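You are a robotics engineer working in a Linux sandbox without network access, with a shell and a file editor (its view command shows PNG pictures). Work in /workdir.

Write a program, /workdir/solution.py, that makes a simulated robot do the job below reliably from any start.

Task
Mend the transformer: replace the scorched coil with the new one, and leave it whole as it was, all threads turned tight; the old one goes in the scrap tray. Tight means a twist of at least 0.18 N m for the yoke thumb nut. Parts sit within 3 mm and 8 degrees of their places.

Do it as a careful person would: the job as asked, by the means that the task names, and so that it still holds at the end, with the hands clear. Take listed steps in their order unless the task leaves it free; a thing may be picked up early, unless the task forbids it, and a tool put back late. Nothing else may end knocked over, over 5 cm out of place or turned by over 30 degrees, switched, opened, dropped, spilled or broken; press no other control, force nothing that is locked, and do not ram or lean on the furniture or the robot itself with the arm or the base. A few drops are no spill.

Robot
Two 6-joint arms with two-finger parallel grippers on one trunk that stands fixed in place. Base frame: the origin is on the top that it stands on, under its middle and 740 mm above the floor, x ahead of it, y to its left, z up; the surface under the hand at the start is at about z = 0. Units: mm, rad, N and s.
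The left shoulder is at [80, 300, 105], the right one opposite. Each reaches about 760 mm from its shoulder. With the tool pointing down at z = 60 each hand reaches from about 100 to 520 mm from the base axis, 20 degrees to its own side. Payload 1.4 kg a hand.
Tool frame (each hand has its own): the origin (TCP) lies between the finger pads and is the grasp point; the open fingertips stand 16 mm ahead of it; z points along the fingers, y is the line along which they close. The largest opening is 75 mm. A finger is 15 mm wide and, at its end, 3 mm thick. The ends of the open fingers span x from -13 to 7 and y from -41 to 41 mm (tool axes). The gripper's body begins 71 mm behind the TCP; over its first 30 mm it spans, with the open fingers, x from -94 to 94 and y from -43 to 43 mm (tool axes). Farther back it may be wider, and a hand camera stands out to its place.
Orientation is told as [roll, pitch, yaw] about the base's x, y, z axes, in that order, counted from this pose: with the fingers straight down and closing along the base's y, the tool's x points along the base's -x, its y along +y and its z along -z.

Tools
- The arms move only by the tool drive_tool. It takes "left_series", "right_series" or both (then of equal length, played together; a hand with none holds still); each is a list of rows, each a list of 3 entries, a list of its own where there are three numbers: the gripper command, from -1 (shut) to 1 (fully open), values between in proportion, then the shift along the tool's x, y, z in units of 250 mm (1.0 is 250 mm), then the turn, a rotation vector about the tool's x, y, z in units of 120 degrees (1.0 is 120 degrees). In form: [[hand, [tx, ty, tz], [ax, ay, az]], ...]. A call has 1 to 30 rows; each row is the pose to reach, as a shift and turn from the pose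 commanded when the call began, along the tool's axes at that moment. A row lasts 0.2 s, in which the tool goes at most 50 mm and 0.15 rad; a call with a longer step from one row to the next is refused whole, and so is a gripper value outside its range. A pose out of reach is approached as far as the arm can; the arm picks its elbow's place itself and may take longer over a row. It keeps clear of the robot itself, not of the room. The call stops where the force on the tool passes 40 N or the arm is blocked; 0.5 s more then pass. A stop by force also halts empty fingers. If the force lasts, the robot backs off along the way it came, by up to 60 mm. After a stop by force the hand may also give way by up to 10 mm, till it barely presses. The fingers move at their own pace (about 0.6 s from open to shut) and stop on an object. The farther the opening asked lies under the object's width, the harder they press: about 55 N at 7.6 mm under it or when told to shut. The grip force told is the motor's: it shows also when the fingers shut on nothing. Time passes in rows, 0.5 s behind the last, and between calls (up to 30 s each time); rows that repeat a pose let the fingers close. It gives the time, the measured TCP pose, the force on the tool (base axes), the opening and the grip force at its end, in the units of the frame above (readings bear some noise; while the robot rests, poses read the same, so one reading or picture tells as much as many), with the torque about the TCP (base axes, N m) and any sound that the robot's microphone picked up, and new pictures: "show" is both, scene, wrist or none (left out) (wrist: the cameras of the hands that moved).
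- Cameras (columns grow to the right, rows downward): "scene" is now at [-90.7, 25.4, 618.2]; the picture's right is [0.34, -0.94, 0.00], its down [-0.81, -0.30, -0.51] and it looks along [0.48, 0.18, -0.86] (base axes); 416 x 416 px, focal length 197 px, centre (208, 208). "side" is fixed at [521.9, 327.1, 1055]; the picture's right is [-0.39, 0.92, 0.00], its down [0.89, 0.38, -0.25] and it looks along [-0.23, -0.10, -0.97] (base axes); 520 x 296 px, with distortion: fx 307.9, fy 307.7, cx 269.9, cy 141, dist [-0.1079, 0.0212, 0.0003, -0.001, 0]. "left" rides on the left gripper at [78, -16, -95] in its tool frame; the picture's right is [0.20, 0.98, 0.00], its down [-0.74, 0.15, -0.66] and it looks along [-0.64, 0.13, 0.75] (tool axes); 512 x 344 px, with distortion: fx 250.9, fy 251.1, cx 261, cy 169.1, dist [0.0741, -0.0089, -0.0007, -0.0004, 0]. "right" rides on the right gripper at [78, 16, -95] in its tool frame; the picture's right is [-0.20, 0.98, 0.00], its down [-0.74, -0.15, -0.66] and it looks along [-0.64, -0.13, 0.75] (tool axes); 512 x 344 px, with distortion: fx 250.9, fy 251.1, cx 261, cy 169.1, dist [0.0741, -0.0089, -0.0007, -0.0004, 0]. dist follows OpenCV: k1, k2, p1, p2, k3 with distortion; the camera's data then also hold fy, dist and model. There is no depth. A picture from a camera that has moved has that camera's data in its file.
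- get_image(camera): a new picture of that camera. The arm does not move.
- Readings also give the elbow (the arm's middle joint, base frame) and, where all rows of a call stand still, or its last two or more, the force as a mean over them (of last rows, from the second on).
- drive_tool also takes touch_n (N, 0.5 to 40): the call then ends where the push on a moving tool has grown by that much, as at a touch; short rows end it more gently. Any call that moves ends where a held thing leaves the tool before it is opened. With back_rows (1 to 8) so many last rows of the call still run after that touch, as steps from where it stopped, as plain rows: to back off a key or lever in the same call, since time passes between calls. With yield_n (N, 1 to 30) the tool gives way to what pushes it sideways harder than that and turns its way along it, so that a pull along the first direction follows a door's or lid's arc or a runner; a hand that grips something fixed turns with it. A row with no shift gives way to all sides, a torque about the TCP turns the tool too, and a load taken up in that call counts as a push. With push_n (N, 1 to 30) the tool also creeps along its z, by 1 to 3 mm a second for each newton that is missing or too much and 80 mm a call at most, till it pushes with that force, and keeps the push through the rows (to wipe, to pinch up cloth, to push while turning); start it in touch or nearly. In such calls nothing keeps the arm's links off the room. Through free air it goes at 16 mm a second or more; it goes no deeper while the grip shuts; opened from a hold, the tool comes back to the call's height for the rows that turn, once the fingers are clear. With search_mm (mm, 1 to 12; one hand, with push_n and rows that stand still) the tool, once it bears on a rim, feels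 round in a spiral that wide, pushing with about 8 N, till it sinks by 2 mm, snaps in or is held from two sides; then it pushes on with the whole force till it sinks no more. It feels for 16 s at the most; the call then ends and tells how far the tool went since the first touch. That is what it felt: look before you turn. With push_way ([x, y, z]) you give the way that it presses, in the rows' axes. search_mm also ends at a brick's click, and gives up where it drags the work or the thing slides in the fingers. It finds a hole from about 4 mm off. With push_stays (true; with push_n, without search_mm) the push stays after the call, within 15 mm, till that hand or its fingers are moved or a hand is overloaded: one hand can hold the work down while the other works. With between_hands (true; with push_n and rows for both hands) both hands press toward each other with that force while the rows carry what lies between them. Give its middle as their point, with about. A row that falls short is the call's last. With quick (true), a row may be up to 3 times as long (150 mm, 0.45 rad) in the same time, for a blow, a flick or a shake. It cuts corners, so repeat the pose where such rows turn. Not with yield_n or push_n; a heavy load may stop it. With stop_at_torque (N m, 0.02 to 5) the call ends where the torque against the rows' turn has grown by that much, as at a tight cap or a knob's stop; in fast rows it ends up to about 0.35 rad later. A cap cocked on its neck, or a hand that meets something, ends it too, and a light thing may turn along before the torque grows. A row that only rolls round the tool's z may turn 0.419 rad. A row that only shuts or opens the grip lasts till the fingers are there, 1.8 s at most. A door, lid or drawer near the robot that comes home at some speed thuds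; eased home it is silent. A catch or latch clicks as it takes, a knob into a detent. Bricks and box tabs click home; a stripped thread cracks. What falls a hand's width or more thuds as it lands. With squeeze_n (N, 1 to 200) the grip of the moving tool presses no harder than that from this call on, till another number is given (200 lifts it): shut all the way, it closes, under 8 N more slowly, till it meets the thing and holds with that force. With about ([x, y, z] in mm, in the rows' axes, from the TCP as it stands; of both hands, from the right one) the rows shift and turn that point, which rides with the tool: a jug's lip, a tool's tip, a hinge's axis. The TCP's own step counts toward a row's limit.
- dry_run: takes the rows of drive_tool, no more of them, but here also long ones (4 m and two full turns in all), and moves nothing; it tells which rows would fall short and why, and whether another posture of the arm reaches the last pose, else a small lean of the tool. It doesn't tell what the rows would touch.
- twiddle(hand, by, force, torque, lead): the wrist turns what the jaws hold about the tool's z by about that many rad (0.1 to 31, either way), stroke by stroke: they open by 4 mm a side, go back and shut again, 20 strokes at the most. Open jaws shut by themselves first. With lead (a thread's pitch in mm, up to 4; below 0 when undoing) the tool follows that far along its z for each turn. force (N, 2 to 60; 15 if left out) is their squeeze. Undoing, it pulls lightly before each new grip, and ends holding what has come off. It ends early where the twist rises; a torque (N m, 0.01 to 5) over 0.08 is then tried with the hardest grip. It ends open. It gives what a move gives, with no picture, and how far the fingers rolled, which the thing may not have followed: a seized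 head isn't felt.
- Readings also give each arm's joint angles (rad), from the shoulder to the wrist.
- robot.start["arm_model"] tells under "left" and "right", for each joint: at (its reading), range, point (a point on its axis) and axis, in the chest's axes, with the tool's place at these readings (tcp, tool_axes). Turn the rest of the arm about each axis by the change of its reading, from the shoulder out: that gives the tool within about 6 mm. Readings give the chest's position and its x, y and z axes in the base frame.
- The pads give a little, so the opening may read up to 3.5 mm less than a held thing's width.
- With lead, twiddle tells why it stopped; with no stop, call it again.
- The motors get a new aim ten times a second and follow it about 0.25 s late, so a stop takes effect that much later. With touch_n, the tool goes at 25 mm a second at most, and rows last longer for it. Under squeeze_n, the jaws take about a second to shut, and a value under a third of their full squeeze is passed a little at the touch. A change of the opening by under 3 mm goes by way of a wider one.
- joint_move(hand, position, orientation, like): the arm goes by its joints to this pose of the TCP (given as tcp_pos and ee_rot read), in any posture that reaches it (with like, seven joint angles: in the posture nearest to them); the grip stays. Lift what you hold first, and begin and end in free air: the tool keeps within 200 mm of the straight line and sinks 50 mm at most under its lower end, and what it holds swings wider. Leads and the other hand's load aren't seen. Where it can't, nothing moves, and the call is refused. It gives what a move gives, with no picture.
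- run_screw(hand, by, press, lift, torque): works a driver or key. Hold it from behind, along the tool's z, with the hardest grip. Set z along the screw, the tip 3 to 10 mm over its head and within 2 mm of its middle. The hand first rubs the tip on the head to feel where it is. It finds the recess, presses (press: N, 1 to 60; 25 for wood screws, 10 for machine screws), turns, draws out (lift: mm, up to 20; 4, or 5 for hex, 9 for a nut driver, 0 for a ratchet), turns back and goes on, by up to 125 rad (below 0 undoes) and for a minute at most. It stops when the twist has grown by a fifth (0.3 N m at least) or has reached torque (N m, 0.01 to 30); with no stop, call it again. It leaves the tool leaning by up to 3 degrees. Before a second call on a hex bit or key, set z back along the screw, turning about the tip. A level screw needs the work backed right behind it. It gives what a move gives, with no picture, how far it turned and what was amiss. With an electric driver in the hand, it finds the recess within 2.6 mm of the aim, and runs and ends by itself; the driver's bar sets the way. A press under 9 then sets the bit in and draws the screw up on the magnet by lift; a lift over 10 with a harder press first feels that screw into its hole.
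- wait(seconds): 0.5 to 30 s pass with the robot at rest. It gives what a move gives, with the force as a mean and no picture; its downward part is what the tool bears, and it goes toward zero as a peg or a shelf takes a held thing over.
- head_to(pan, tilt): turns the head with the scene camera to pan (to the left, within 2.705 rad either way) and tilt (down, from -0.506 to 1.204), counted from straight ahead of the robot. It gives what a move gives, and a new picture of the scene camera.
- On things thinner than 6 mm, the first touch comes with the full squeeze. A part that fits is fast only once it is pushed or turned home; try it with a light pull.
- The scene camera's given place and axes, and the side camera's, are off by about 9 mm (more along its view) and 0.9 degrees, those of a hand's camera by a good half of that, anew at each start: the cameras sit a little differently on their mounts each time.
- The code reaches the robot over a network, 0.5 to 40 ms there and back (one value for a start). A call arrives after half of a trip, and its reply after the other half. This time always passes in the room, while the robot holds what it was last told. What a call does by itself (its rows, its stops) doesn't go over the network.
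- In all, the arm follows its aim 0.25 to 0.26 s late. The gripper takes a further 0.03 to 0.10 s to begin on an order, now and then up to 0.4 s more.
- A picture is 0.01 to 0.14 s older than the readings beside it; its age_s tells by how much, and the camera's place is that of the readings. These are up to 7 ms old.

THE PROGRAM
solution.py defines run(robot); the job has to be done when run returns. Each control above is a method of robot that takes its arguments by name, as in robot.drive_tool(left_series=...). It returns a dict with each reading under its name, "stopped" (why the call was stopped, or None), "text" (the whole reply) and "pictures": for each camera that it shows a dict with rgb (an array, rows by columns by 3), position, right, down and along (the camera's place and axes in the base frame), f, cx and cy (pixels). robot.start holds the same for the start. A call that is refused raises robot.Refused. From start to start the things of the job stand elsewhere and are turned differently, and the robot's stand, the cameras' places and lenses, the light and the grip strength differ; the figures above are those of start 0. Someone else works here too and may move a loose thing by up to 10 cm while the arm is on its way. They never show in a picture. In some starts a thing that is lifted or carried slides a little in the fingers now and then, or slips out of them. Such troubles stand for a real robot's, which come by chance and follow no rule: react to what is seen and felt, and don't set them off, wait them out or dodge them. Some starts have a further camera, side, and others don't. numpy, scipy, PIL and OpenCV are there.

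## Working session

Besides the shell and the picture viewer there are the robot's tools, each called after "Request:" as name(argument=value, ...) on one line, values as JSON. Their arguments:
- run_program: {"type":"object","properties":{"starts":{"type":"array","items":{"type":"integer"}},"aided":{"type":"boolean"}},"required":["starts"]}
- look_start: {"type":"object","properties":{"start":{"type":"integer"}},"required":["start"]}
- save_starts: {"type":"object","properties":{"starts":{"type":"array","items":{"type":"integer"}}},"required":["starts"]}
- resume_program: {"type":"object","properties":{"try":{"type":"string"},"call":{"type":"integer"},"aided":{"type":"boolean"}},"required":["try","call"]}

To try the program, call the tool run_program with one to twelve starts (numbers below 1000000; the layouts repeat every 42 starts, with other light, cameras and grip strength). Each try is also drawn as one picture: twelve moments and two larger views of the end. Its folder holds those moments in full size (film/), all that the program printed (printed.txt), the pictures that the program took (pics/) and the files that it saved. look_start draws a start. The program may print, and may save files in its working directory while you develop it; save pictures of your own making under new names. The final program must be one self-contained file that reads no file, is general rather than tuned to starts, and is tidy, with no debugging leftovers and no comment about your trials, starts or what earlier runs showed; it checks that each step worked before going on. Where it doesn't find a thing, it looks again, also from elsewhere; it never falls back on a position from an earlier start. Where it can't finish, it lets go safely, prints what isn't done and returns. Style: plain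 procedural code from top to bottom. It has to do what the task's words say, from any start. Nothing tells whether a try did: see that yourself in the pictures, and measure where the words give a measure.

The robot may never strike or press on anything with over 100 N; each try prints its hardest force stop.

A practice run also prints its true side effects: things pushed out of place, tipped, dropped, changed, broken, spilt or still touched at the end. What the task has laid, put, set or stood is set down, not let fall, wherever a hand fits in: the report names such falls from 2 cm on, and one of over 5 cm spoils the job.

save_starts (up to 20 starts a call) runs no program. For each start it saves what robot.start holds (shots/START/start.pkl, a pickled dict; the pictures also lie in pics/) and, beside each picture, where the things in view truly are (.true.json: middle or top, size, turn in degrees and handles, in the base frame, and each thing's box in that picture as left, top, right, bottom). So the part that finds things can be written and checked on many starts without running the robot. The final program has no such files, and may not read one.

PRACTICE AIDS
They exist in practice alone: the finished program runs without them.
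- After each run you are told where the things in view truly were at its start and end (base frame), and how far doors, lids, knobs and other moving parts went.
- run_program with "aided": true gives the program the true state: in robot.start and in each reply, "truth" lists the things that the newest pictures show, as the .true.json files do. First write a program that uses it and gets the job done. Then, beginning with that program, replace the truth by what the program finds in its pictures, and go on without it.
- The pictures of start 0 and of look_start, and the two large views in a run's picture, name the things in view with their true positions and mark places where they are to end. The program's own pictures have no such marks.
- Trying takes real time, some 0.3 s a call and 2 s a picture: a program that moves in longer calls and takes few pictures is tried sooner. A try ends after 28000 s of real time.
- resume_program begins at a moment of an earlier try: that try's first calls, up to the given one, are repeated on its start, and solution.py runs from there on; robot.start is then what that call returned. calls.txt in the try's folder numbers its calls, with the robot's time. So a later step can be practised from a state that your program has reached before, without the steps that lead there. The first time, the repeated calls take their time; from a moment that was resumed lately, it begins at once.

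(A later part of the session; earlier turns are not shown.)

```bash
cd /workdir && cat src/e_arm.py src/f_look.py
```

```text
# ---------------------------------------------------------------- the arms

JOINTS = [0, 1, 3, 4, 5, 6]
TRAIL = np.array([4, 6, 8, 5, 3, 6]) / 1000  # how far friction makes each joint trail its command, rad
SAFE_HEIGHT = 138.0
WRIST = np.array([-44.0, 0.0, -135.0])
# The outermost points of the open hand, in tool axes: fingertips, fingers, their bases and the camera.
HAND = np.array([(x, side * y, z) for side in (-1, 1) for x, y, z in (
    (7, 42, 16), (-13, 42, 16), (-35, 52, -20), (8, 62, -50), (-45, 62, -50), (-96, 62, -50), (-94, 20, -62),
    (55, 20, -103), (98, 30, -85))], float)


def make_arms(robot):
    left, right = make_arm(robot, "left"), make_arm(robot, "right")
    left["mate"], right["mate"] = right, left
    return [left, right]


def make_arm(robot, name):
    """An arm's model and state. "pose" is where the tool truly is, "aim" its command as the robot reckons."""
    start = robot.start
    model, chest = start["arm_model"][name], np.array(start["chest position"])
    axes = np.array(model["axis"])[JOINTS]
    arm = {"robot": robot, "name": name, "range": np.array(model["range"])[JOINTS],
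           "at": np.array(model["at"])[JOINTS], "points": np.array(model["point"])[JOINTS] + chest,
           "axes": axes / norm(axes, axis=1)[:, None],
           "tool": pose(model["tcp"] + chest, Rotation.from_matrix(np.array(model["tool_axes"]).T).as_matrix()),
           "offset": np.zeros(6), "sag": np.zeros(6), "grip": 1.0, "load": None, "views": [], "tried": [],
           "mate": None, "in_the_way": False,
           "landmark": None, "anchor": None, "doubt": np.diag(np.square([0.01, 0.015, 0.015, 0.03, 0.03, 0.04])),
           "crowding": np.zeros(CELLS.shape[:3], np.float32)}
    take_reading(arm, start)
    arm["aim"] = arm["read"]
    arm["mount"] = inv(arm["read"]) @ camera_pose(start["pictures"][name])
    arm["base"] = arm["points"][0] * (1, 1, 0)
    return arm


def forward(arm, joints):
    """The tool's pose at these joint angles, how it moves with each of them, and where the elbow is."""
    m, points, axes = np.eye(4), [], []
    for point, axis, angle in zip(arm["points"], arm["axes"], joints - arm["at"]):
        points.append(carry(m, point))
        axes.append(m[:3, :3] @ axis)
        spin = turn(axis * angle)
        m = m @ pose(point - spin @ point, spin)
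    m = m @ arm["tool"]
    return m, np.c_[np.cross(axes, m[:3, 3] - points), axes].T, points[2]


def solve(arm, target, joints):
    """The joint angles near `joints` that come closest to this pose, and by how much they miss it."""
    for _ in range(20):
        m, slope, _ = forward(arm, joints)
        miss = np.r_[target[:3, 3] - m[:3, 3], 200 * cv2.Rodrigues(target[:3, :3] @ m[:3, :3].T)[0][:, 0]]
        if norm(miss) < 0.02:
            break
        slope[3:] *= 200
        step = np.linalg.solve(slope.T @ slope + 10 * np.eye(6), slope.T @ miss)
        joints = joints + step * min(1, 0.5 / np.abs(step).max())
    return joints, norm(miss)


def azimuth(arm, place):
    way = place[:3, 3] - arm["base"]
    return np.arctan2(way[1], way[0])


def radius(arm, place):
    return norm(place[:2, 3] - arm["base"][:2])


def posture(arm, target):
    """The joint readings, elbow up, at which the tool truly has this pose, and their room to the joints' ends."""
    way = azimuth(arm, target)
    roll = wrap(yaw_of(target[:3, :3] @ DOWN_AXES) - way) * -np.sign(arm["axes"][5] @ arm["tool"][:3, 2])
    joints, miss = solve(arm, target, np.array([way * arm["axes"][0, 2], 0.3, 1.3, 1.3, 1.57, roll]))
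    joints = joints - arm["offset"]
    room = min(*(joints - arm["range"][:, 0]), *(arm["range"][:, 1] - joints), joints[1] + 0.8, 2.6 - joints[2])
    return joints, room if miss < 0.1 else -1.0


def leeway(arm, target):
    """How far a pose is within reach, in rad. The hand has to stay clear of the arm's base and of the trunk, and
    the elbow may not stick out far to the side, where there may be a wall."""
    joints, room = posture(arm, target)
    as_read, _, elbow = forward(arm, joints)
    points = np.vstack([carry(target, HAND), carry(as_read, HAND)])
    from_base = norm(points - arm["base"] - np.outer(np.minimum(points[:, 2], 105), UP), axis=1).min()
    from_trunk = np.hypot(points[:, 0] - np.interp(points[:, 2], (115, 170), (0, -60)), points[:, 1]).min()
    sticking_out = (abs(elbow[1]) - abs(arm["base"][1])) * (joints[1] < 0)
    return min(room, (from_base - 74) / 400, (from_trunk - 43) / 400, (87 - sticking_out) / 400)


def in_reach(arm, *targets):
    return all(leeway(arm, target) > 0.03 for target in targets)


def take_reading(arm, reply):
    name = arm["name"]
    axes = Rotation.from_euler("xyz", reply[name + "_ee_rot"]).as_matrix() @ DOWN_AXES
    arm["read"] = pose(reply[name + "_tcp_pos"], axes)
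    arm["joints"] = solve(arm, arm["read"], np.array(reply[name + "_joint angles"])[JOINTS])[0]
    arm["pose"] = forward(arm, arm["joints"] + arm["offset"])[0]
    arm["force"], arm["torque"] = np.array(reply[name + "_contact_force"]), np.array(reply[name + "_torque"])
    arm["gap"], arm["stopped"] = reply[name + "_finger_gap"], reply.get("stopped")
    arm["elbow"] = np.array(reply[name + "_elbow"])
    if "commanded pose is now" in reply["text"]:
        arm["aim"] = arm["read"]
    elif "out of reach" in reply["text"]:
        arm["aim"], arm["stopped"] = forward(arm, arm["joints"] + arm["sag"])[0], "it can't get there"
    if "would meet the other arm" in reply["text"]:
        arm["mate"]["in_the_way"] = True


def series(arm, aims, dry=False):
    """A row for each of these commanded poses, as the argument that the robot takes. A dry run's long rows have
    to count their turn on past 180 degrees."""
    steps = [twist_of(inv(arm["aim"]) @ aim) for aim in aims]
    for last, step in zip(steps, steps[1:]):
        if dry and last[3:] @ step[3:] < -4:
            step[3:] *= 1 - 2 * np.pi / norm(step[3:])
    return {arm["name"] + "_series": [[arm["grip"], (step[:3] / 250).tolist(), (step[3:] / (2 * np.pi / 3)).tolist()]
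                                      for step in steps]}


def drive(arm, aims, gap=None, show="none", **options):
    """Play a row for each of these commanded poses."""
    if gap is not None:
        arm["grip"] = gap / 37.5 - 1
    try:
        reply = arm["robot"].drive_tool(**series(arm, aims), show=show, **options)
    except arm["robot"].Refused as refusal:
        raise Setback(f"a move was refused: {refusal}") from refusal
    arm["aim"] = aims[-1]
    take_reading(arm, reply)
    if arm["load"] and arm["gap"] < arm["load"]["thing"]["width"] - 10:
        load, arm["load"] = arm["load"], None
        load["thing"].update(place=arm["pose"] @ load["in_hand"], missing=True, fallen=True)
        arm["sag"] = load["sag"]
        raise Setback(f"the {load['thing']['name']} slipped out of the fingers")
    return reply


def set_gap(arm, gap):
    drive(arm, [arm["aim"]], min(gap, 75))


def lead(arm, postures):
    """Commands for a run of joint readings, each joint led by as much as it is going to trail."""
    last, way, aims = arm["joints"], np.zeros(6), []
    for joints in postures:
        way = np.clip(way + (joints - last) / 0.003, -1, 1)
        command = np.clip(joints + arm["sag"] + TRAIL * way, arm["range"][:, 0] + 0.003, arm["range"][:, 1] - 0.003)
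        aims.append(forward(arm, command)[0])
        last = joints
    return aims


def between(one, other, share):
    return one @ twist(twist_of(inv(one) @ other) * share)


def row_count(one, other, step, spin):
    way = twist_of(inv(one) @ other)
    return max(1, int(np.ceil(max(norm(way[:3]) / step, norm(way[3:]) / spin))))


def rows_through(arm, postures):
    """Commands that lead through these joint readings in steps of the length allowed."""
    aims, last = [], arm["aim"]
    for aim in lead(arm, postures):
        count = row_count(last, aim, 48, 0.145)
        aims += [between(last, aim, (k + 1) / count) for k in range(count)]
        last = aim
    return aims


def follow(arm, postures, rest=1, free=True):
    """Run through these joint readings. In free air, learn from where the arm ends how much it sags."""
    aims = rows_through(arm, postures)
    aims += aims[-1:] * rest
    for first in range(0, len(aims), 30):
        drive(arm, aims[first:first + 30])
        if arm["stopped"]:
            raise Setback(f"the {arm['name']} arm was stopped: {arm['stopped']}")
    short = norm((forward(arm, postures[-1])[0] - arm["read"])[:3, 3])
    if free and short > (10 if norm(arm["force"]) > 15 else 30):
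        if norm(arm["force"]) < 8:
            arm["aim"] = forward(arm, arm["joints"] + arm["sag"])[0]
        raise Setback(f"the {arm['name']} arm hasn't got to its goal")
    if free:
        arm["sag"] = np.clip(arm["sag"] + 0.4 * np.clip(postures[-1] - arm["joints"], -0.03, 0.03), -0.05, 0.05)


def gripping(height, yaw, tilt=0.0):
    """The tool's pose on an upright thing, its pads upright too; `tilt` points the fingers forward."""
    return pose(UP * (height + 2 * tilt), turn(UP * yaw) @ DOWN_AXES @ turn((0, -tilt, 0)))


def backed(hand, length):
    """The tool's pose drawn back along its fingers."""
    return hand @ pose(-UP * length)


def leaned(arm, place, lean):
    """The same pose with the fingers leaning away from the arm's base."""
    return pose(place[:3, 3], turn(heading(azimuth(arm, place) - np.pi / 2) * lean) @ place[:3, :3])


def eased(arm, place):
    """The same pose, leaned as little as it takes to bring it into reach."""
    for lean in np.arange(0, 0.9, 0.015):
        if posture(arm, leaned(arm, place, lean))[1] > 0.015:
            return leaned(arm, place, lean)
    return place


def move(arm, target, step=10.0, free=True):
    """Go straight to a true pose."""
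    count = max(2, row_count(arm["pose"], target, step, 0.1))
    postures = [posture(arm, eased(arm, between(arm["pose"], target, (k + 1) / count)))[0] for k in range(count)]
    if np.abs(np.diff([arm["joints"]] + postures, axis=0)).max() > 0.6:
        raise Setback(f"the {arm['name']} arm has no straight way to its goal")
    follow(arm, postures, free=free)


def touch_down(arm, target, press=5.0, farthest=20.0):
    """Lower the hand till something bears it, with about `press` N; `target` is where that is expected."""
    depth = press
    move(arm, lifted(target, -depth), 5, free=False)
    while arm["pose"][2, 3] - target[2, 3] + depth < press - 1 and depth < farthest:
        depth += 3
        move(arm, lifted(target, -depth), 5, free=False)


def relax(arm):
    """Command the pose that the arm has, so that it presses on nothing."""
    drive(arm, rows_through(arm, [arm["joints"]]))


# ---------------------------------------------------------------- keeping clear of the room

CELL, LEVEL = 10.0, 30.0
CELLS = np.mgrid[0:300:LEVEL, -300:900:CELL, -900:900:CELL].transpose(1, 2, 3, 0)[..., [1, 2, 0]]


def update_map(arm, things):
    """How crowded the space is with unknown things, from 0 to 1. What the camera has seen the bench through is
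    free, and so is all above it."""
    free = (norm(CELLS[..., :2] - arm["base"][:2], axis=-1) < 150) & (CELLS[..., 2] > 60)
    for view in arm["views"]:
        ahead = carry(inv(view["camera"]), CELLS)
        pixels = project(view, ahead)
        shown = within(view, pixels) & (norm(ahead[..., :2], axis=-1) < 1.5 * ahead[..., 2])
        bench = cv2.erode(cv2.blur(view["paint"][BENCH], (3, 3)), np.ones((3, 3))) > 0.6
        free[shown] |= bench[tuple(np.rint(pixels[shown]).astype(int).T[::-1])]
    free = np.logical_or.accumulate(free)
    homes = [(thing["body"], thing["home"]) for thing in things.values() if "home" in thing]
    for body, place in surroundings(things) + homes:
        over = np.all(np.abs(carry(inv(place), CELLS[0])[..., :2]) < body["size"][:2] + 8, axis=-1)
        free[:, over] = True
    mate = arm["mate"]
    links = [np.linspace(mate["elbow"], end, 7) for end in (mate["base"], carry(mate["pose"], WRIST))]
    for point in np.vstack(links + [carry(mate["pose"], HAND)]):
        free &= ((CELLS - point) ** 2).sum(-1) > 55 ** 2
    arm["crowding"] = np.array([0.7 * cv2.GaussianBlur(level, (0, 0), 1.5) + 0.3 * cv2.GaussianBlur(level, (0, 0), 4.5)
                                for level in np.float32(~free)])


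def crowding(arm, points):
    cells = ((points - CELLS[0, 0, 0] + (CELL / 2, CELL / 2, -10)) / (CELL, CELL, LEVEL)).astype(int)[:, [2, 0, 1]]
    return arm["crowding"][tuple(np.clip(cells, 0, np.array(CELLS.shape[:3]) - 1).T)]


def hand_points(arm, hand):
    """The outermost points of the hand and of the wrist's housing, with the tool at this pose."""
    wrist = pose(carry(hand, WRIST))
    outward = heading(azimuth(arm, wrist))
    return np.vstack([carry(hand, HAND), wrist[:3, 3] + outward * 60, wrist[:3, 3] + outward * 95])


def underside(arm, hand):
    """The height of the lowest point of the hand and its load."""
    load, low = arm["load"], carry(hand, HAND)[:, 2].min()
    return min(low, lowest(load["thing"]["body"], hand @ load["in_hand"])) if load else low


def aloft(arm, place, farthest=np.inf):
    """A pose above `place` that is clear of the things on the bench: leaned, drawn in or righted as that takes."""
    way = azimuth(arm, place)
    righted = [pose(place[:3, 3]) @ gripping(0, yaw) for yaw in (yaw_of(place[:3, :3] @ DOWN_AXES), way)]
    for hand in [place] + righted * int(place[2, 2] > -0.85):
        for lean in np.arange(0, 0.9, 0.05):
            drawn_in = max(0, radius(arm, place) - farthest, 400 * (lean - 0.4))
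            above = leaned(arm, pose(-heading(way) * drawn_in) @ hand, lean)
            above = lifted(above, max(0, SAFE_HEIGHT - underside(arm, above)))
            if in_reach(arm, above):
                return above
    return lifted(place, max(0, SAFE_HEIGHT - underside(arm, place)))


def route(arm, stations):
    """Joint readings that lead through these poses."""
    postures, joints, place = [], arm["joints"], arm["pose"]
    for station in stations:
        goal = posture(arm, station)[0]
        count = max(row_count(place, station, 35, 0.13), int(np.abs(goal - joints).max() / 0.13) + 1)
        postures += [joints + (goal - joints) * (k + 1) / count for k in range(count)]
        joints, place = goal, station
    return postures


def admitted(arm, above, target):
    """Whether the robot, which keeps clear of itself by a wide margin, lets the tool come to a pose from `above`."""
    if min(leeway(arm, above), leeway(arm, target)) > 0.08:
        return True
    postures = route(arm, [aloft(arm, arm["pose"]), aloft(arm, above), above, target])
    aims = lead(arm, postures[::-1 - len(postures) // 30][::-1])
    try:
        text = arm["robot"].dry_run(**series(arm, aims, dry=True))["text"]
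        log('   dry', show(target @ pose(axes=DOWN_AXES)), text[:150])
        return "fall short" not in text
    except arm["robot"].Refused:
        return False


def travel(arm, target):
< truncated lines 331-500 >
..., 2.5, 0.02, 0.02, 0.03),
                             np.zeros(6), surroundings(things, part))
    on = inv(seat) @ place
    log('  on seat', part['name'], round(found, 2), six(twist_of(on)))
    seated = found > 0.5 and norm(on[:2, 3]) < 3 and abs(on[2, 3] - rise) < 3 and lean_of(on) < 0.07
    return on if seated else None


def note_seated(things, arm, part, doubt):
    """Look whether a loose part is on its leg or its studs, and note it there if so."""
    try:
        view = watch(things, arm, things["transformer"], doubt)
    except Setback:
        things["transformer"]["missing"] = False  # the part may lie across it and hide it
        return False
    for rise in (THREAD, 1.5) if "thread" in part else (0.0,):
        on = seen_on_seat(things, view, part, rise)
        if on is not None:
            play = flat(on[0, 3], on[1, 3], 0, yaw_of(on)) if part["turns"] == 4 else np.eye(4)
            part.update(place=None, rise=rise, play=play, missing=False, fallen=False)
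            return True
    return False


# ---------------------------------------------------------------- finding a part that may lie anyhow

def skin(body, count=240):
    """Points spread over a shape's surface, with their normals and paints."""
    points, paints = [], []
    for axes in Rotation.random(60, RANDOM).as_matrix():
        seen = pose((0, 0, 2000), axes)
        rays = np.c_[RANDOM.uniform(-1, 1, (300, 2)) * norm(body["size"]) / 2000, np.ones(300)]
        depth, hit = cast(body, seen, rays)
        points += list(carry(inv(seen), (rays * depth[:, None])[np.isfinite(depth)]))
        paints += list(body["paints"][hit[np.isfinite(depth)]])
    pick = RANDOM.permutation(len(points))[:count]
    points, alone = np.array(points)[pick], [(body, np.eye(4))]
    normals = np.array([clearance(alone, points + 0.01 * e) - clearance(alone, points) for e in np.eye(3)]).T
    return points, normals / norm(normals, axis=1)[:, None], np.array(paints)[pick]


def surprises(arm, view, room):
    """On a coarse grid of pixels: how much better each paint explains the picture than the known things do, and
    the depth of those things."""
    height, width = view["rgb"].shape[:2]
    pixels = np.mgrid[0:height:2, 0:width:2].transpose(1, 2, 0)[..., ::-1].astype(float)
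    lens = np.array([[view["f"], 0, view["cx"]], [0, view["fy"], view["cy"]], [0, 0, 1]])
    ways = cv2.undistortPoints(pixels.reshape(-1, 1, 2), lens, view["dist"])[:, 0]
    rays = np.c_[ways, np.ones(len(ways))]
    depth = view["camera"][2, 3] / np.maximum(-rays @ view["camera"][2, :3], 0.05)
    paint = np.where(crowding(arm, carry(view["camera"], rays * depth[:, None])) < 0.6, BENCH, OTHER)
    for body, seen in in_the_way(view, room):
        reach, hit = cast(body, seen, rays)
        paint, depth = np.where(reach < depth, body["paints"][hit], paint), np.minimum(reach, depth)
    paint, likely = paint.reshape(pixels.shape[:2]), view["paint"][:, ::2, ::2]
    expected = np.array([cv2.dilate(np.uint8(paint == k), np.ones((5, 5))) for k in range(METAL + 1)])
    gains = np.float32(0.8 * likely + 0.2 - 1.2 * (likely * expected).sum(0))
    gains = np.where(expected[OTHER], gains * 0.4 - 0.25, gains)
    return np.array([cv2.GaussianBlur(gain, (0, 0), 1) for gain in gains]), depth.reshape(paint.shape)


def gain_at(view, gains, depth, paints, points):
    """The gain of a paint at the pixel of each point, or 0 where it is hidden; and its depth."""
    ahead = carry(inv(view["camera"]), points)
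    pixels = project(view, ahead)
    shown = within(view, pixels, 1) & (np.abs(ahead[..., :2]).max(-1) < 1.5 * ahead[..., 2])
    x, y = np.moveaxis(np.rint(pixels / 2 * shown[..., None]).astype(int), -1, 0)
    return gains[paints, y, x] * (shown & (ahead[..., 2] < depth[y, x] + 6)), np.maximum(ahead[..., 2], 20)


def likely_poses(arm, views, part, room):
    """For each way in which a part may rest, the pose that covers most of what the known things don't explain."""
    sights = [(view, *surprises(arm, view, room)) for view in views]
    skins = {roll: skin(looks(part, rolled(part, roll))) for roll in part["rests"]}

    def merit(states, roll):
        """A state is the part's middle, its roll beyond `roll`, its pitch and its yaw."""
        points, normals, paints = skins[roll]
        axes = Rotation.from_euler("xyz", states[:, 3:] + (roll, 0, 0)).as_matrix().transpose(0, 2, 1)
        places, total = (points - UP * part["middle"]) @ axes + states[:, None, :3], 0
        for view, gains, depth in sights:
            gain, ahead = gain_at(view, gains, depth, paints, places)
            facing = np.maximum(((normals @ axes) * (view["camera"][:3, 3] - places)).sum(-1), 0)
            total = total + (np.where(places[..., 2] < -5, -1, gain) * facing / ahead ** 3).sum(1)
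        return total * np.exp(-0.3 * (states[:, 3:5] ** 2).sum(1))

    cells = np.vstack([PLANE[norm(PLANE - arm["base"], axis=-1) < 580] + UP * z for z in range(10, 130, 15)])
    votes = sum(gain_at(view, gains[part["paints"]].max(0)[None], depth, 0, cells)[0] for view, gains, depth in sights)
    best = np.argsort(-votes)[:20000]
    best = best[(votes[best] > 0.1) & ((cells[best, 2] < 30) | (clearance(room, cells[best]) < part["spot"] + 10))]
    steps, poses = np.r_[1, 1, 1, part["sway"] / part["body"]["size"][[1, 0]], 1 / part["body"]["size"][0]], []
    for roll in part["rests"] if len(best) else ():
        middles = cells[RANDOM.choice(best, 3000, p=votes[best] ** 4 / np.sum(votes[best] ** 4))]
        states = np.c_[middles, RANDOM.normal(0, 0.15 * part["sway"], (3000, 2)), RANDOM.uniform(0, 2 * np.pi, 3000)]
        states = states[np.argsort(-merit(states, roll))[:20]]
        for size in np.geomspace(9, 1, 24):
            moves = RANDOM.normal(size=(20, 20, 6)) * steps * size * np.linspace(0, 1, 20)[:, None, None]
            merits = merit((states + moves).reshape(-1, 6), roll).reshape(20, 20)
            states = (states + moves)[merits.argmax(0), np.arange(20)]
        state = states[merits.max(0).argmax()]
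        poses.append(pose(state[:3], Rotation.from_euler("xyz", state[3:] + (roll, 0, 0)).as_matrix())
                     @ pose(-UP * part["middle"]))
        log('   likely', round(roll, 1), show(poses[-1]), round(merits.max() * 1000, 2))
    return poses


def likeness(view, body, place, room):
    """How well a shape's outline fits the picture, at the best of some small shifts."""
    seen, shifts = inv(view["camera"]) @ place, np.mgrid[-7:8, -7:8].T.reshape(-1, 1, 2)
    points, outward, inner, outer = outline(view, body, seen, in_the_way(view, room))
    sides = [project(view, carry(seen, points + outward * k)) + shifts for k in (-1.5, 1.5)]
    return contrast(view["paint"], inner, outer, *sides).sum(1).max() / max(len(points), 20)


def fit_all(views, part, place, room):
    """Fit a part to several pictures at once. Gives how sure that is, and its pose."""
    body = looks(part, place)
    for doubt in (3, 1.5):
        own, weights, pull = np.r_[1, 1, 1, 0.6 / body["size"][[1, 0, 0]]] * doubt, 0, 0
        for view in views:
            seen, found, information = locate(view, body, place, own, HAND_DOUBT, room)
            spread = hand_spread(view, place, HAND_DOUBT * 0.6)
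            weight = found * inv(4 * inv(information + 1e-3 * np.eye(6)) + spread @ spread.T)
            weights, pull = weights + weight, pull + weight @ twist_of(inv(place) @ seen)
        place = place @ twist(np.linalg.solve(weights + np.diag(0.1 / own ** 2), pull))
    sure = []
    for view in views:
        seen, found, _ = locate(view, body, place, np.zeros(6), HAND_DOUBT * 0.7, room)
        sure.append(found * match(view, body, inv(view["camera"]) @ seen, in_the_way(view, room)))
    log('   fit', part['name'], show(place), np.array(sure))
    return sum(sure) / (np.count_nonzero(sure) + 0.5), place


def unravel(things, arm, views, part):
    """The pose of a part that may lie anyhow, and how sure it is."""
    room, fits = surroundings(things, part), [(0.0, None)]
    for place in likely_poses(arm, views, part, room):
        body, middle = looks(part, place), pose(carry(place, UP * part["middle"]))
        guesses = [turned @ inv(middle) @ place for turned in turnings(middle, 24)]
        guess = max(guesses, key=lambda guess: sum(likeness(view, body, guess, room) for view in views))
        fits.append(fit_all(views, part, guess, room))
    return max(fits, key=lambda fit: fit[0])


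# ---------------------------------------------------------------- looking round

def lookout(arm, way, yaw):
    """A pose as close to the arm's base as can be, from which the camera overlooks the bench."""
    for reach in range(140, 240, 10):
        hand = leaned(arm, pose(arm["base"] + heading(way) * reach) @ gripping(165, yaw), 0.15)
        if in_reach(arm, hand):
            break
    return aloft(arm, hand)


def draw_in(arm):
    """Bring the hand close to the arm's base. While the room is unknown, the fingers are nearly shut for that."""
    grip = arm["grip"]
    if not arm["views"]:
        set_gap(arm, 10)
    travel(arm, lookout(arm, azimuth(arm, arm["pose"]), yaw_of(arm["pose"][:3, :3] @ DOWN_AXES)))
    arm["grip"] = grip


def withdraw(arm):
    travel(arm, lookout(arm, 0, 0))


def give_way(arm):
    """Draw the hand in, and turn the arm away from the other one as far as the room is known to be free."""
    draw_in(arm)
    ways = np.sign(arm["base"][1]) * np.array([0.9, 0.6, 0.3] if arm["views"] else [])
    asides = [lookout(arm, way, way) for way in ways]
    asides = [aside for aside in asides if crowding(arm, hand_points(arm, aside)).sum() < 1]
    travel(arm, asides[0] if asides else lookout(arm, 0, 0))


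def sweep(arm):
    """Draw the hand in, and take pictures of the bench all round the arm."""
    inward, views = -np.sign(arm["base"][1]), []
    draw_in(arm)
    for way, yaw in ((0.3, -1.2), (0.3, -0.45), (0.3, 0.3), (0.9, 0.9), (1.3, 1.6)):
        travel(arm, lookout(arm, way * inward, yaw * inward))
        views.append(look(arm))
    if not arm["views"]:
        calibrate_camera(arm, views)
    arm["views"] += views
    return views


def viewpoint(things, arm, point, side, near):
    """A free pose from which the camera looks at a point from this side; if `near`, as low as the room allows."""
    room, way, choices = surroundings(things), azimuth(arm, pose(point)), []
    for height in (point[2] + 40, point[2] + 75, 165) if near else (165,):
        for drawn_in in range(0, 400, 40):
            ground = point * (1, 1, 0) - heading(way + side) * 0.35 * (height - point[2]) - heading(way) * drawn_in
            hand = pose(ground) @ gripping(height, way + side)
            hand = aloft(arm, hand) if height >= 165 else hand
            cramped = np.clip(1 - clearance(room, carry(hand, HAND)) / 35, 0, 2).sum() * (height < 165)
            crowded = crowding(arm, hand_points(arm, hand)).sum()
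            if crowded < 3 and radius(arm, hand) > 120 and in_reach(arm, hand) and not behind_trunk(arm, hand):
                choices.append((crowded + 5 * cramped + height / 100 + drawn_in / 60
                                + max(0, radius(arm, hand) - 350) / 40, hand))
    return min(choices, key=lambda choice: choice[0], default=(0, lookout(arm, way, way + side)))[1]


def look_at(things, arm, point, near=False):
    """Pictures of a point from three sides."""
    arm["grip"], views = 1.0, []
    for side in (0, 1.2, -1.2) + RANDOM.uniform(-0.25, 0.25, 3):
        travel(arm, viewpoint(things, arm, point, side, near))
        views.append(look(arm))
    return views


def examine(things, arm, part, views):
    """Look in these pictures for a part that may lie anyhow, and then make sure of it from close by."""
    sure, place = unravel(things, arm, views, part)
    log('unravel far', part['name'], round(sure, 2), place is not None and show(place))
    if sure > 0.12:
        views = look_at(things, arm, carry(place, UP * part["middle"]), "thread" in part)
        sure, place = unravel(things, arm, views, part)
        log('unravel near', part['name'], round(sure, 2), place is not None and show(place))
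    if place is not None: [overlay(v, [(looks(part, place), place)], 'fall%d' % k) for k, v in enumerate(views)]
    if sure > 0.25:
        part.update(place=settled(part, place), missing=False)
    return sure > 0.25


def pick_out(things, arm, thing, views):
    """Look for a thing in these pictures of the arm, and note its place. Tells whether it was found."""
    views = [place_camera(arm, view) for view in views]
    if thing["fallen"]:
        return examine(things, arm, thing, views)
    sightings = [(*spot(things, view, thing, 2 if arm["landmark"] else 4), view) for view in views]
    sure, place, information, view = max(sightings, key=lambda sighting: sighting[0])
    log('pick out', thing['name'], arm['name'], np.array([s[0] for s in sightings]), place is not None and show(place))
    if place is not None: overlay(view, [(body_of(things, thing), place)], 'spot_' + thing['name'][:4].strip())
    if sure < 0.25:
        return False
    if arm["landmark"] in (None, thing["name"]):
        arm.update(landmark=thing["name"], anchor=None)
        place = learn_offsets(arm, view, place, information)
    thing.update(place=settled(thing, place), missing=False)
    thing.setdefault("home", thing["place"])
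    return True


def refresh(things, arm):
    for view in arm["views"]:
        place_camera(arm, view)
    update_map(arm, things)


def search(things, arms, thing):
    """Look for a thing all over the bench, with one arm after the other."""
    for arm in arms:
        views = sweep(arm)
        refresh(things, arm)
        found = pick_out(things, arm, thing, views)
        refresh(things, arm)
        withdraw(arm)
        if found:
            return
    thing["fallen"] = "rests" in thing and thing["place"] is not None
    raise Setback(f"the {thing['name']} is nowhere to be seen")


def survey(things, arms):
    """Find the things, put the arm that is nearer to the transformer first, and learn its reading errors."""
    core = things["transformer"]
    search(things, arms, core)
    arms.sort(key=lambda arm: radius(arm, core["place"]))
    arm = arms[0]
    if arm["landmark"] is None:
        search(things, [arm], core)
    for along, yaw in ((0, 0), (70, 1.2), (-70, -1.2)):
        over = core["place"] @ pose((along, 0, 0))
        yaw += azimuth(arm, over) + RANDOM.uniform(-0.25, 0.25)
        travel(arm, aloft(arm, flat(*(over[:2, 3] - 25 * heading(yaw)[:2])) @ gripping(165, yaw)))
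        if along == 0 and not pick_out(things, arm, core, [look(arm)]):
            raise Setback("the transformer isn't where it was")
        arm["views"].append(watch(things, arm, core, 2.5))
    for name in ("tray", "new coil"):
        if not pick_out(things, arm, things[name], arm["views"]):
            withdraw(arm)
            search(things, arms[::-1], things[name])
    refresh(things, arm)
```

```bash
cd /workdir && cat src/g_plan.py
```

```text
# ---------------------------------------------------------------- choosing grips and places

def opening(part):
    return min(75, part["width"] + 22)


def scraping(room, hand, gap):
    """How close the hand comes to the bench and the things on it. Its fingertips may come closer than the rest."""
    body = gripper(gap)
    own = body["edges"][::5, :3]
    others = np.vstack([UP * 500] + [carry(inv(hand) @ place, other["edges"][::4, :3]) for other, place in room])
    others, points = others[norm(others + UP * 70, axis=1) < 125], carry(hand, own)
    spaces = np.r_[np.minimum(clearance(room, points), points[:, 2] + 3 * (own[:, 2] > 0)),
                   clearance([(body, np.eye(4))], others)]
    margins = np.interp(np.r_[own[:, 2], others[:, 2]], (-50, 0), (9, 3.5))
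    return 5 * np.clip(1 - spaces / margins, 0, 3).max() ** 2


def like_failed(arm, hand):
    """How like this pose of the hand is to those that have been tried in vain."""
    return sum(np.exp(-norm(twist_of(inv(tried) @ hand) / (60, 60, 60, 0.5, 0.5, 0.5))) for tried in arm["tried"])


def awkwardness(arm, room, part, hands):
    """How cramped and how far out of reach these poses of the hand are, and how like those that have failed."""
    return 2.5 * like_failed(arm, hands[0]) + sum(
        crowding(arm, hand_points(arm, hand)).sum() + scraping(room, hand, opening(part))
        + 100 * max(0, 0.045 - leeway(arm, hand)) for hand in hands)


def goals(things, arm, part, where):
    """The poses in which a part may end on the transformer or in the tray."""
    if where == "transformer":
        return turnings(things[where]["place"] @ lifted(part["seat"], part.get("thread", 0)), part["turns"])
    tray = things[where]["place"]
    return turnings(pose(UP * TRAY_FLOOR - heading(azimuth(arm, tray)) * 10) @ tray, 12)


def best_goal(things, arm, part, where, grasp):
    """The handiest of those poses with this grasp, and its cost. All else being equal, the part isn't turned.
    A nut needs room for its first turn, and the fingers shouldn't hide the transformer from the camera."""
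    room, choices = surroundings(things, part), []
    for k, goal in enumerate(goals(things, arm, part, where)):
        hands = [goal @ grasp, lifted(goal @ grasp, part["entry"] + 6 if where == "transformer" else 10)]
        cost = 0.3 * (k > 0)
        if "thread" in part:
            hands.append(goal @ flat(0, 0, 0, -CATCH) @ grasp)
            cost = np.interp((inv(hands[0]) @ things[where]["place"])[0, 3], (-STUD_X, 0), (2, 0))
        choices.append((cost + awkwardness(arm, room, part, hands), goal))
    return min(choices, key=lambda choice: choice[0])


def askew(arm, hand):
    return abs(wrap(yaw_of(hand[:3, :3] @ DOWN_AXES) - azimuth(arm, hand)))


def plan_grasp(things, arm, part, where):
    """The tool's pose on a part that suits both its present place and the one it is to go to."""
    place, room, choices = place_of(things, part), surroundings(things, part), []
    for tilt in np.arange(-0.4, 0.85 if where == "bench" and not mounted(part) else 0.45, 0.1):
        later = 0 if where == "bench" else best_goal(things, arm, part, where, gripping(part["grip"], 0, tilt))[0]
        for grasp in [turned @ gripping(part["grip"], 0, tilt) for turned in turnings(np.eye(4), part["turns"])]:
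            hand = place @ grasp
            now = awkwardness(arm, room, part, [hand, lifted(hand, part["entry"] + 6 if mounted(part) else 25)])
            choices.append((now + later + 4 * abs(tilt) + 0.15 * askew(arm, hand), grasp))
    cost, grasp = min(choices, key=lambda choice: choice[0])
    log('grasp', part['name'], where, round(cost, 2), 'yaw', round(yaw_of(grasp[:3, :3] @ DOWN_AXES), 2), 'tilt', round(np.arccos(-grasp[2, 2]), 2))
    return grasp


def least_roll(part, grasp, side):
    """The roll nearest to upright at which a part can be set down, gripped from `side`; None if there is none."""
    for roll in np.linspace(0, -side, 1 + int(abs(side) / 0.04)):
        hand = lying(part, roll) @ grasp
        if hand[2, 2] < -0.5 and scraping([], hand, part["width"] + 4) < 1:
            return roll
    return None


def plan_rescue(things, arm, part):
    """For a part that has toppled or lies cramped: a grasp, and the roll at which it can then be set down."""
    room, choices = surroundings(things, part), []
    if part["turns"] == 2:
        grasps = [(side, gripping(part["grip"] + 6 * (side != 0), 0, tilt))
                  for side in np.arange(-2, 3) * np.pi / 2 for tilt in np.arange(-0.4, 0.9, 0.2)]
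    else:
        grasps = [(side, gripping(part["grip"] + shallow, np.pi / 2))
                  for side in np.arange(-26, 27) * 0.12 for shallow in ((0,) if "thread" in part else (0, 9))]
    for side, upright in grasps:
        grasp = rolled(part, side) @ upright
        places = [place for place in turnings(part["place"], part["turns"])
                  if (place @ grasp)[2, 2] < -0.55 and posture(arm, place @ grasp)[1] > 0.03]
        roll = least_roll(part, grasp, side) if places else None
        for place in places if roll is not None else ():
            hand = place @ grasp
            cost = awkwardness(arm, room, part, [hand, backed(hand, 30), backed(hand, 70)]) + 0.15 * askew(arm, hand)
            cost += 2 * (1 + hand[2, 2]) + 4 * hand[2, 1] ** 2 + np.interp(upright[2, 3], (36, 45), (0, 2))
            choices.append((cost + np.interp(abs(roll), (0.2, 0.8, 1.75, 2), (0, 4, 7, 13)), place, grasp, roll))
    for cost, place, grasp, roll in sorted(choices, key=lambda choice: choice[0])[:60]:
        if cost < 45 and admitted(arm, backed(place @ grasp, 70), place @ grasp):
            log('rescue', part['name'], round(cost, 2), 'lean', round(lean_of(place), 2), '->', round(roll, 2), 'hand', show(place @ grasp @ pose(axes=DOWN_AXES)), 'scraping', round(scraping(room, place @ grasp, opening(part)), 2))
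            part["place"] = place
            return grasp, roll
    part["missing"] = True
    raise Setback(f"the {part['name']} lies so that it can't be gripped")


def free_place(things, arm, user):
    """A free place on the bench for the arm's load, from which the arm `user` can take it again."""
    load, room = arm["load"], surroundings(things)
    part, rest = load["thing"], lying(load["thing"], load["roll"])
    half_x, half_y = part["body"]["size"][:2] + (12 if user is arm else 30)
    foot = np.array([(x, y, 5) for x in np.linspace(-half_x, half_x, 2 + int(half_x / 15)) for y in (-half_y, half_y)])
    grasp, choices = rest @ load["grasp"], []
    for reach in range(170, 400, 20):
        for way in np.arange(-1.7, 1.7, 0.08):
            middle = pose(user["base"] + heading(way) * reach)
            later = crowding(user, hand_points(user, middle @ gripping(part["grip"], way))).sum() * (user is not arm)
            way_there = np.linspace(arm["pose"][:3, 3] * (1, 1, 0), middle[:3, 3], 14) + UP * 8
            carrying = apart(middle, arm["pose"]) * (0.001 + 0.008 * np.mean(clearance(room, way_there) < 25))
            for yaw in (-1.6, -1.1, -0.55, 0, 0.55, 1.1, 1.6):
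                place = middle @ flat(0, 0, 0, azimuth(arm, middle) + yaw - yaw_of(grasp[:3, :3] @ DOWN_AXES))
                hand, feet = hand_points(arm, place @ grasp), carry(place, foot)
                cost = (crowding(arm, hand).sum() + 2 * crowding(user, feet).sum() + later + 0.15 * abs(yaw)
                        + np.sum(np.clip(1 - clearance(room, np.vstack([hand, feet])) / 45, 0, 2) ** 2)
                        + apart(place, things["transformer"]["place"]) / 1500 + carrying
                        + max(0, radius(arm, place) - 300) / 200 + max(0, abs(reach - 260) - 40) / 150
                        + 2.5 * like_failed(arm, place @ grasp))
                choices.append((cost, place))
    choices.sort(key=lambda choice: choice[0])
    for cost, place in choices[:600]:
        if in_reach(arm, place @ grasp, lifted(place @ grasp, 25)) and not behind_trunk(user, place):
            log('free place', part['name'], round(cost, 2), show(place))
            return place @ rest
    raise Setback(f"there is no free place for the {part['name']}")


def behind_trunk(arm, place):
    """Whether the arm would come close to the robot's trunk in reaching for this place."""
    return min(norm(point) for point in np.linspace(arm["base"][:2], place[:2, 3], 30)) < 105


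def plan_strokes(things, arm, nut):
    """The least tilt of the hand that gives long strokes on a nut, and the yaws between which they run."""
    place = things["transformer"]["place"] @ lifted(nut["seat"], THREAD + nut["entry"] + 3)
    best = (0.0, 0.0, 0.0)
    for tilt in np.arange(0, 0.56, 0.08):
        low = None
        for yaw in azimuth(arm, place) - yaw_of(place) + np.linspace(-1.85, 1.85, 21):
            if in_reach(arm, place @ gripping(nut["grip"], yaw, tilt)):
                low = yaw if low is None else low
                best = max(best, (tilt, low, yaw), key=lambda strokes: round(strokes[2] - strokes[1], 2))
            else:
                low = None
        if best[2] - best[1] > 2.5:
            break
    log('strokes', np.array(best), 'radius', round(radius(arm, place)))
    if best[2] - best[1] < 0.7:
        raise Setback(f"the {nut['name']} is out of reach")
    return best
```

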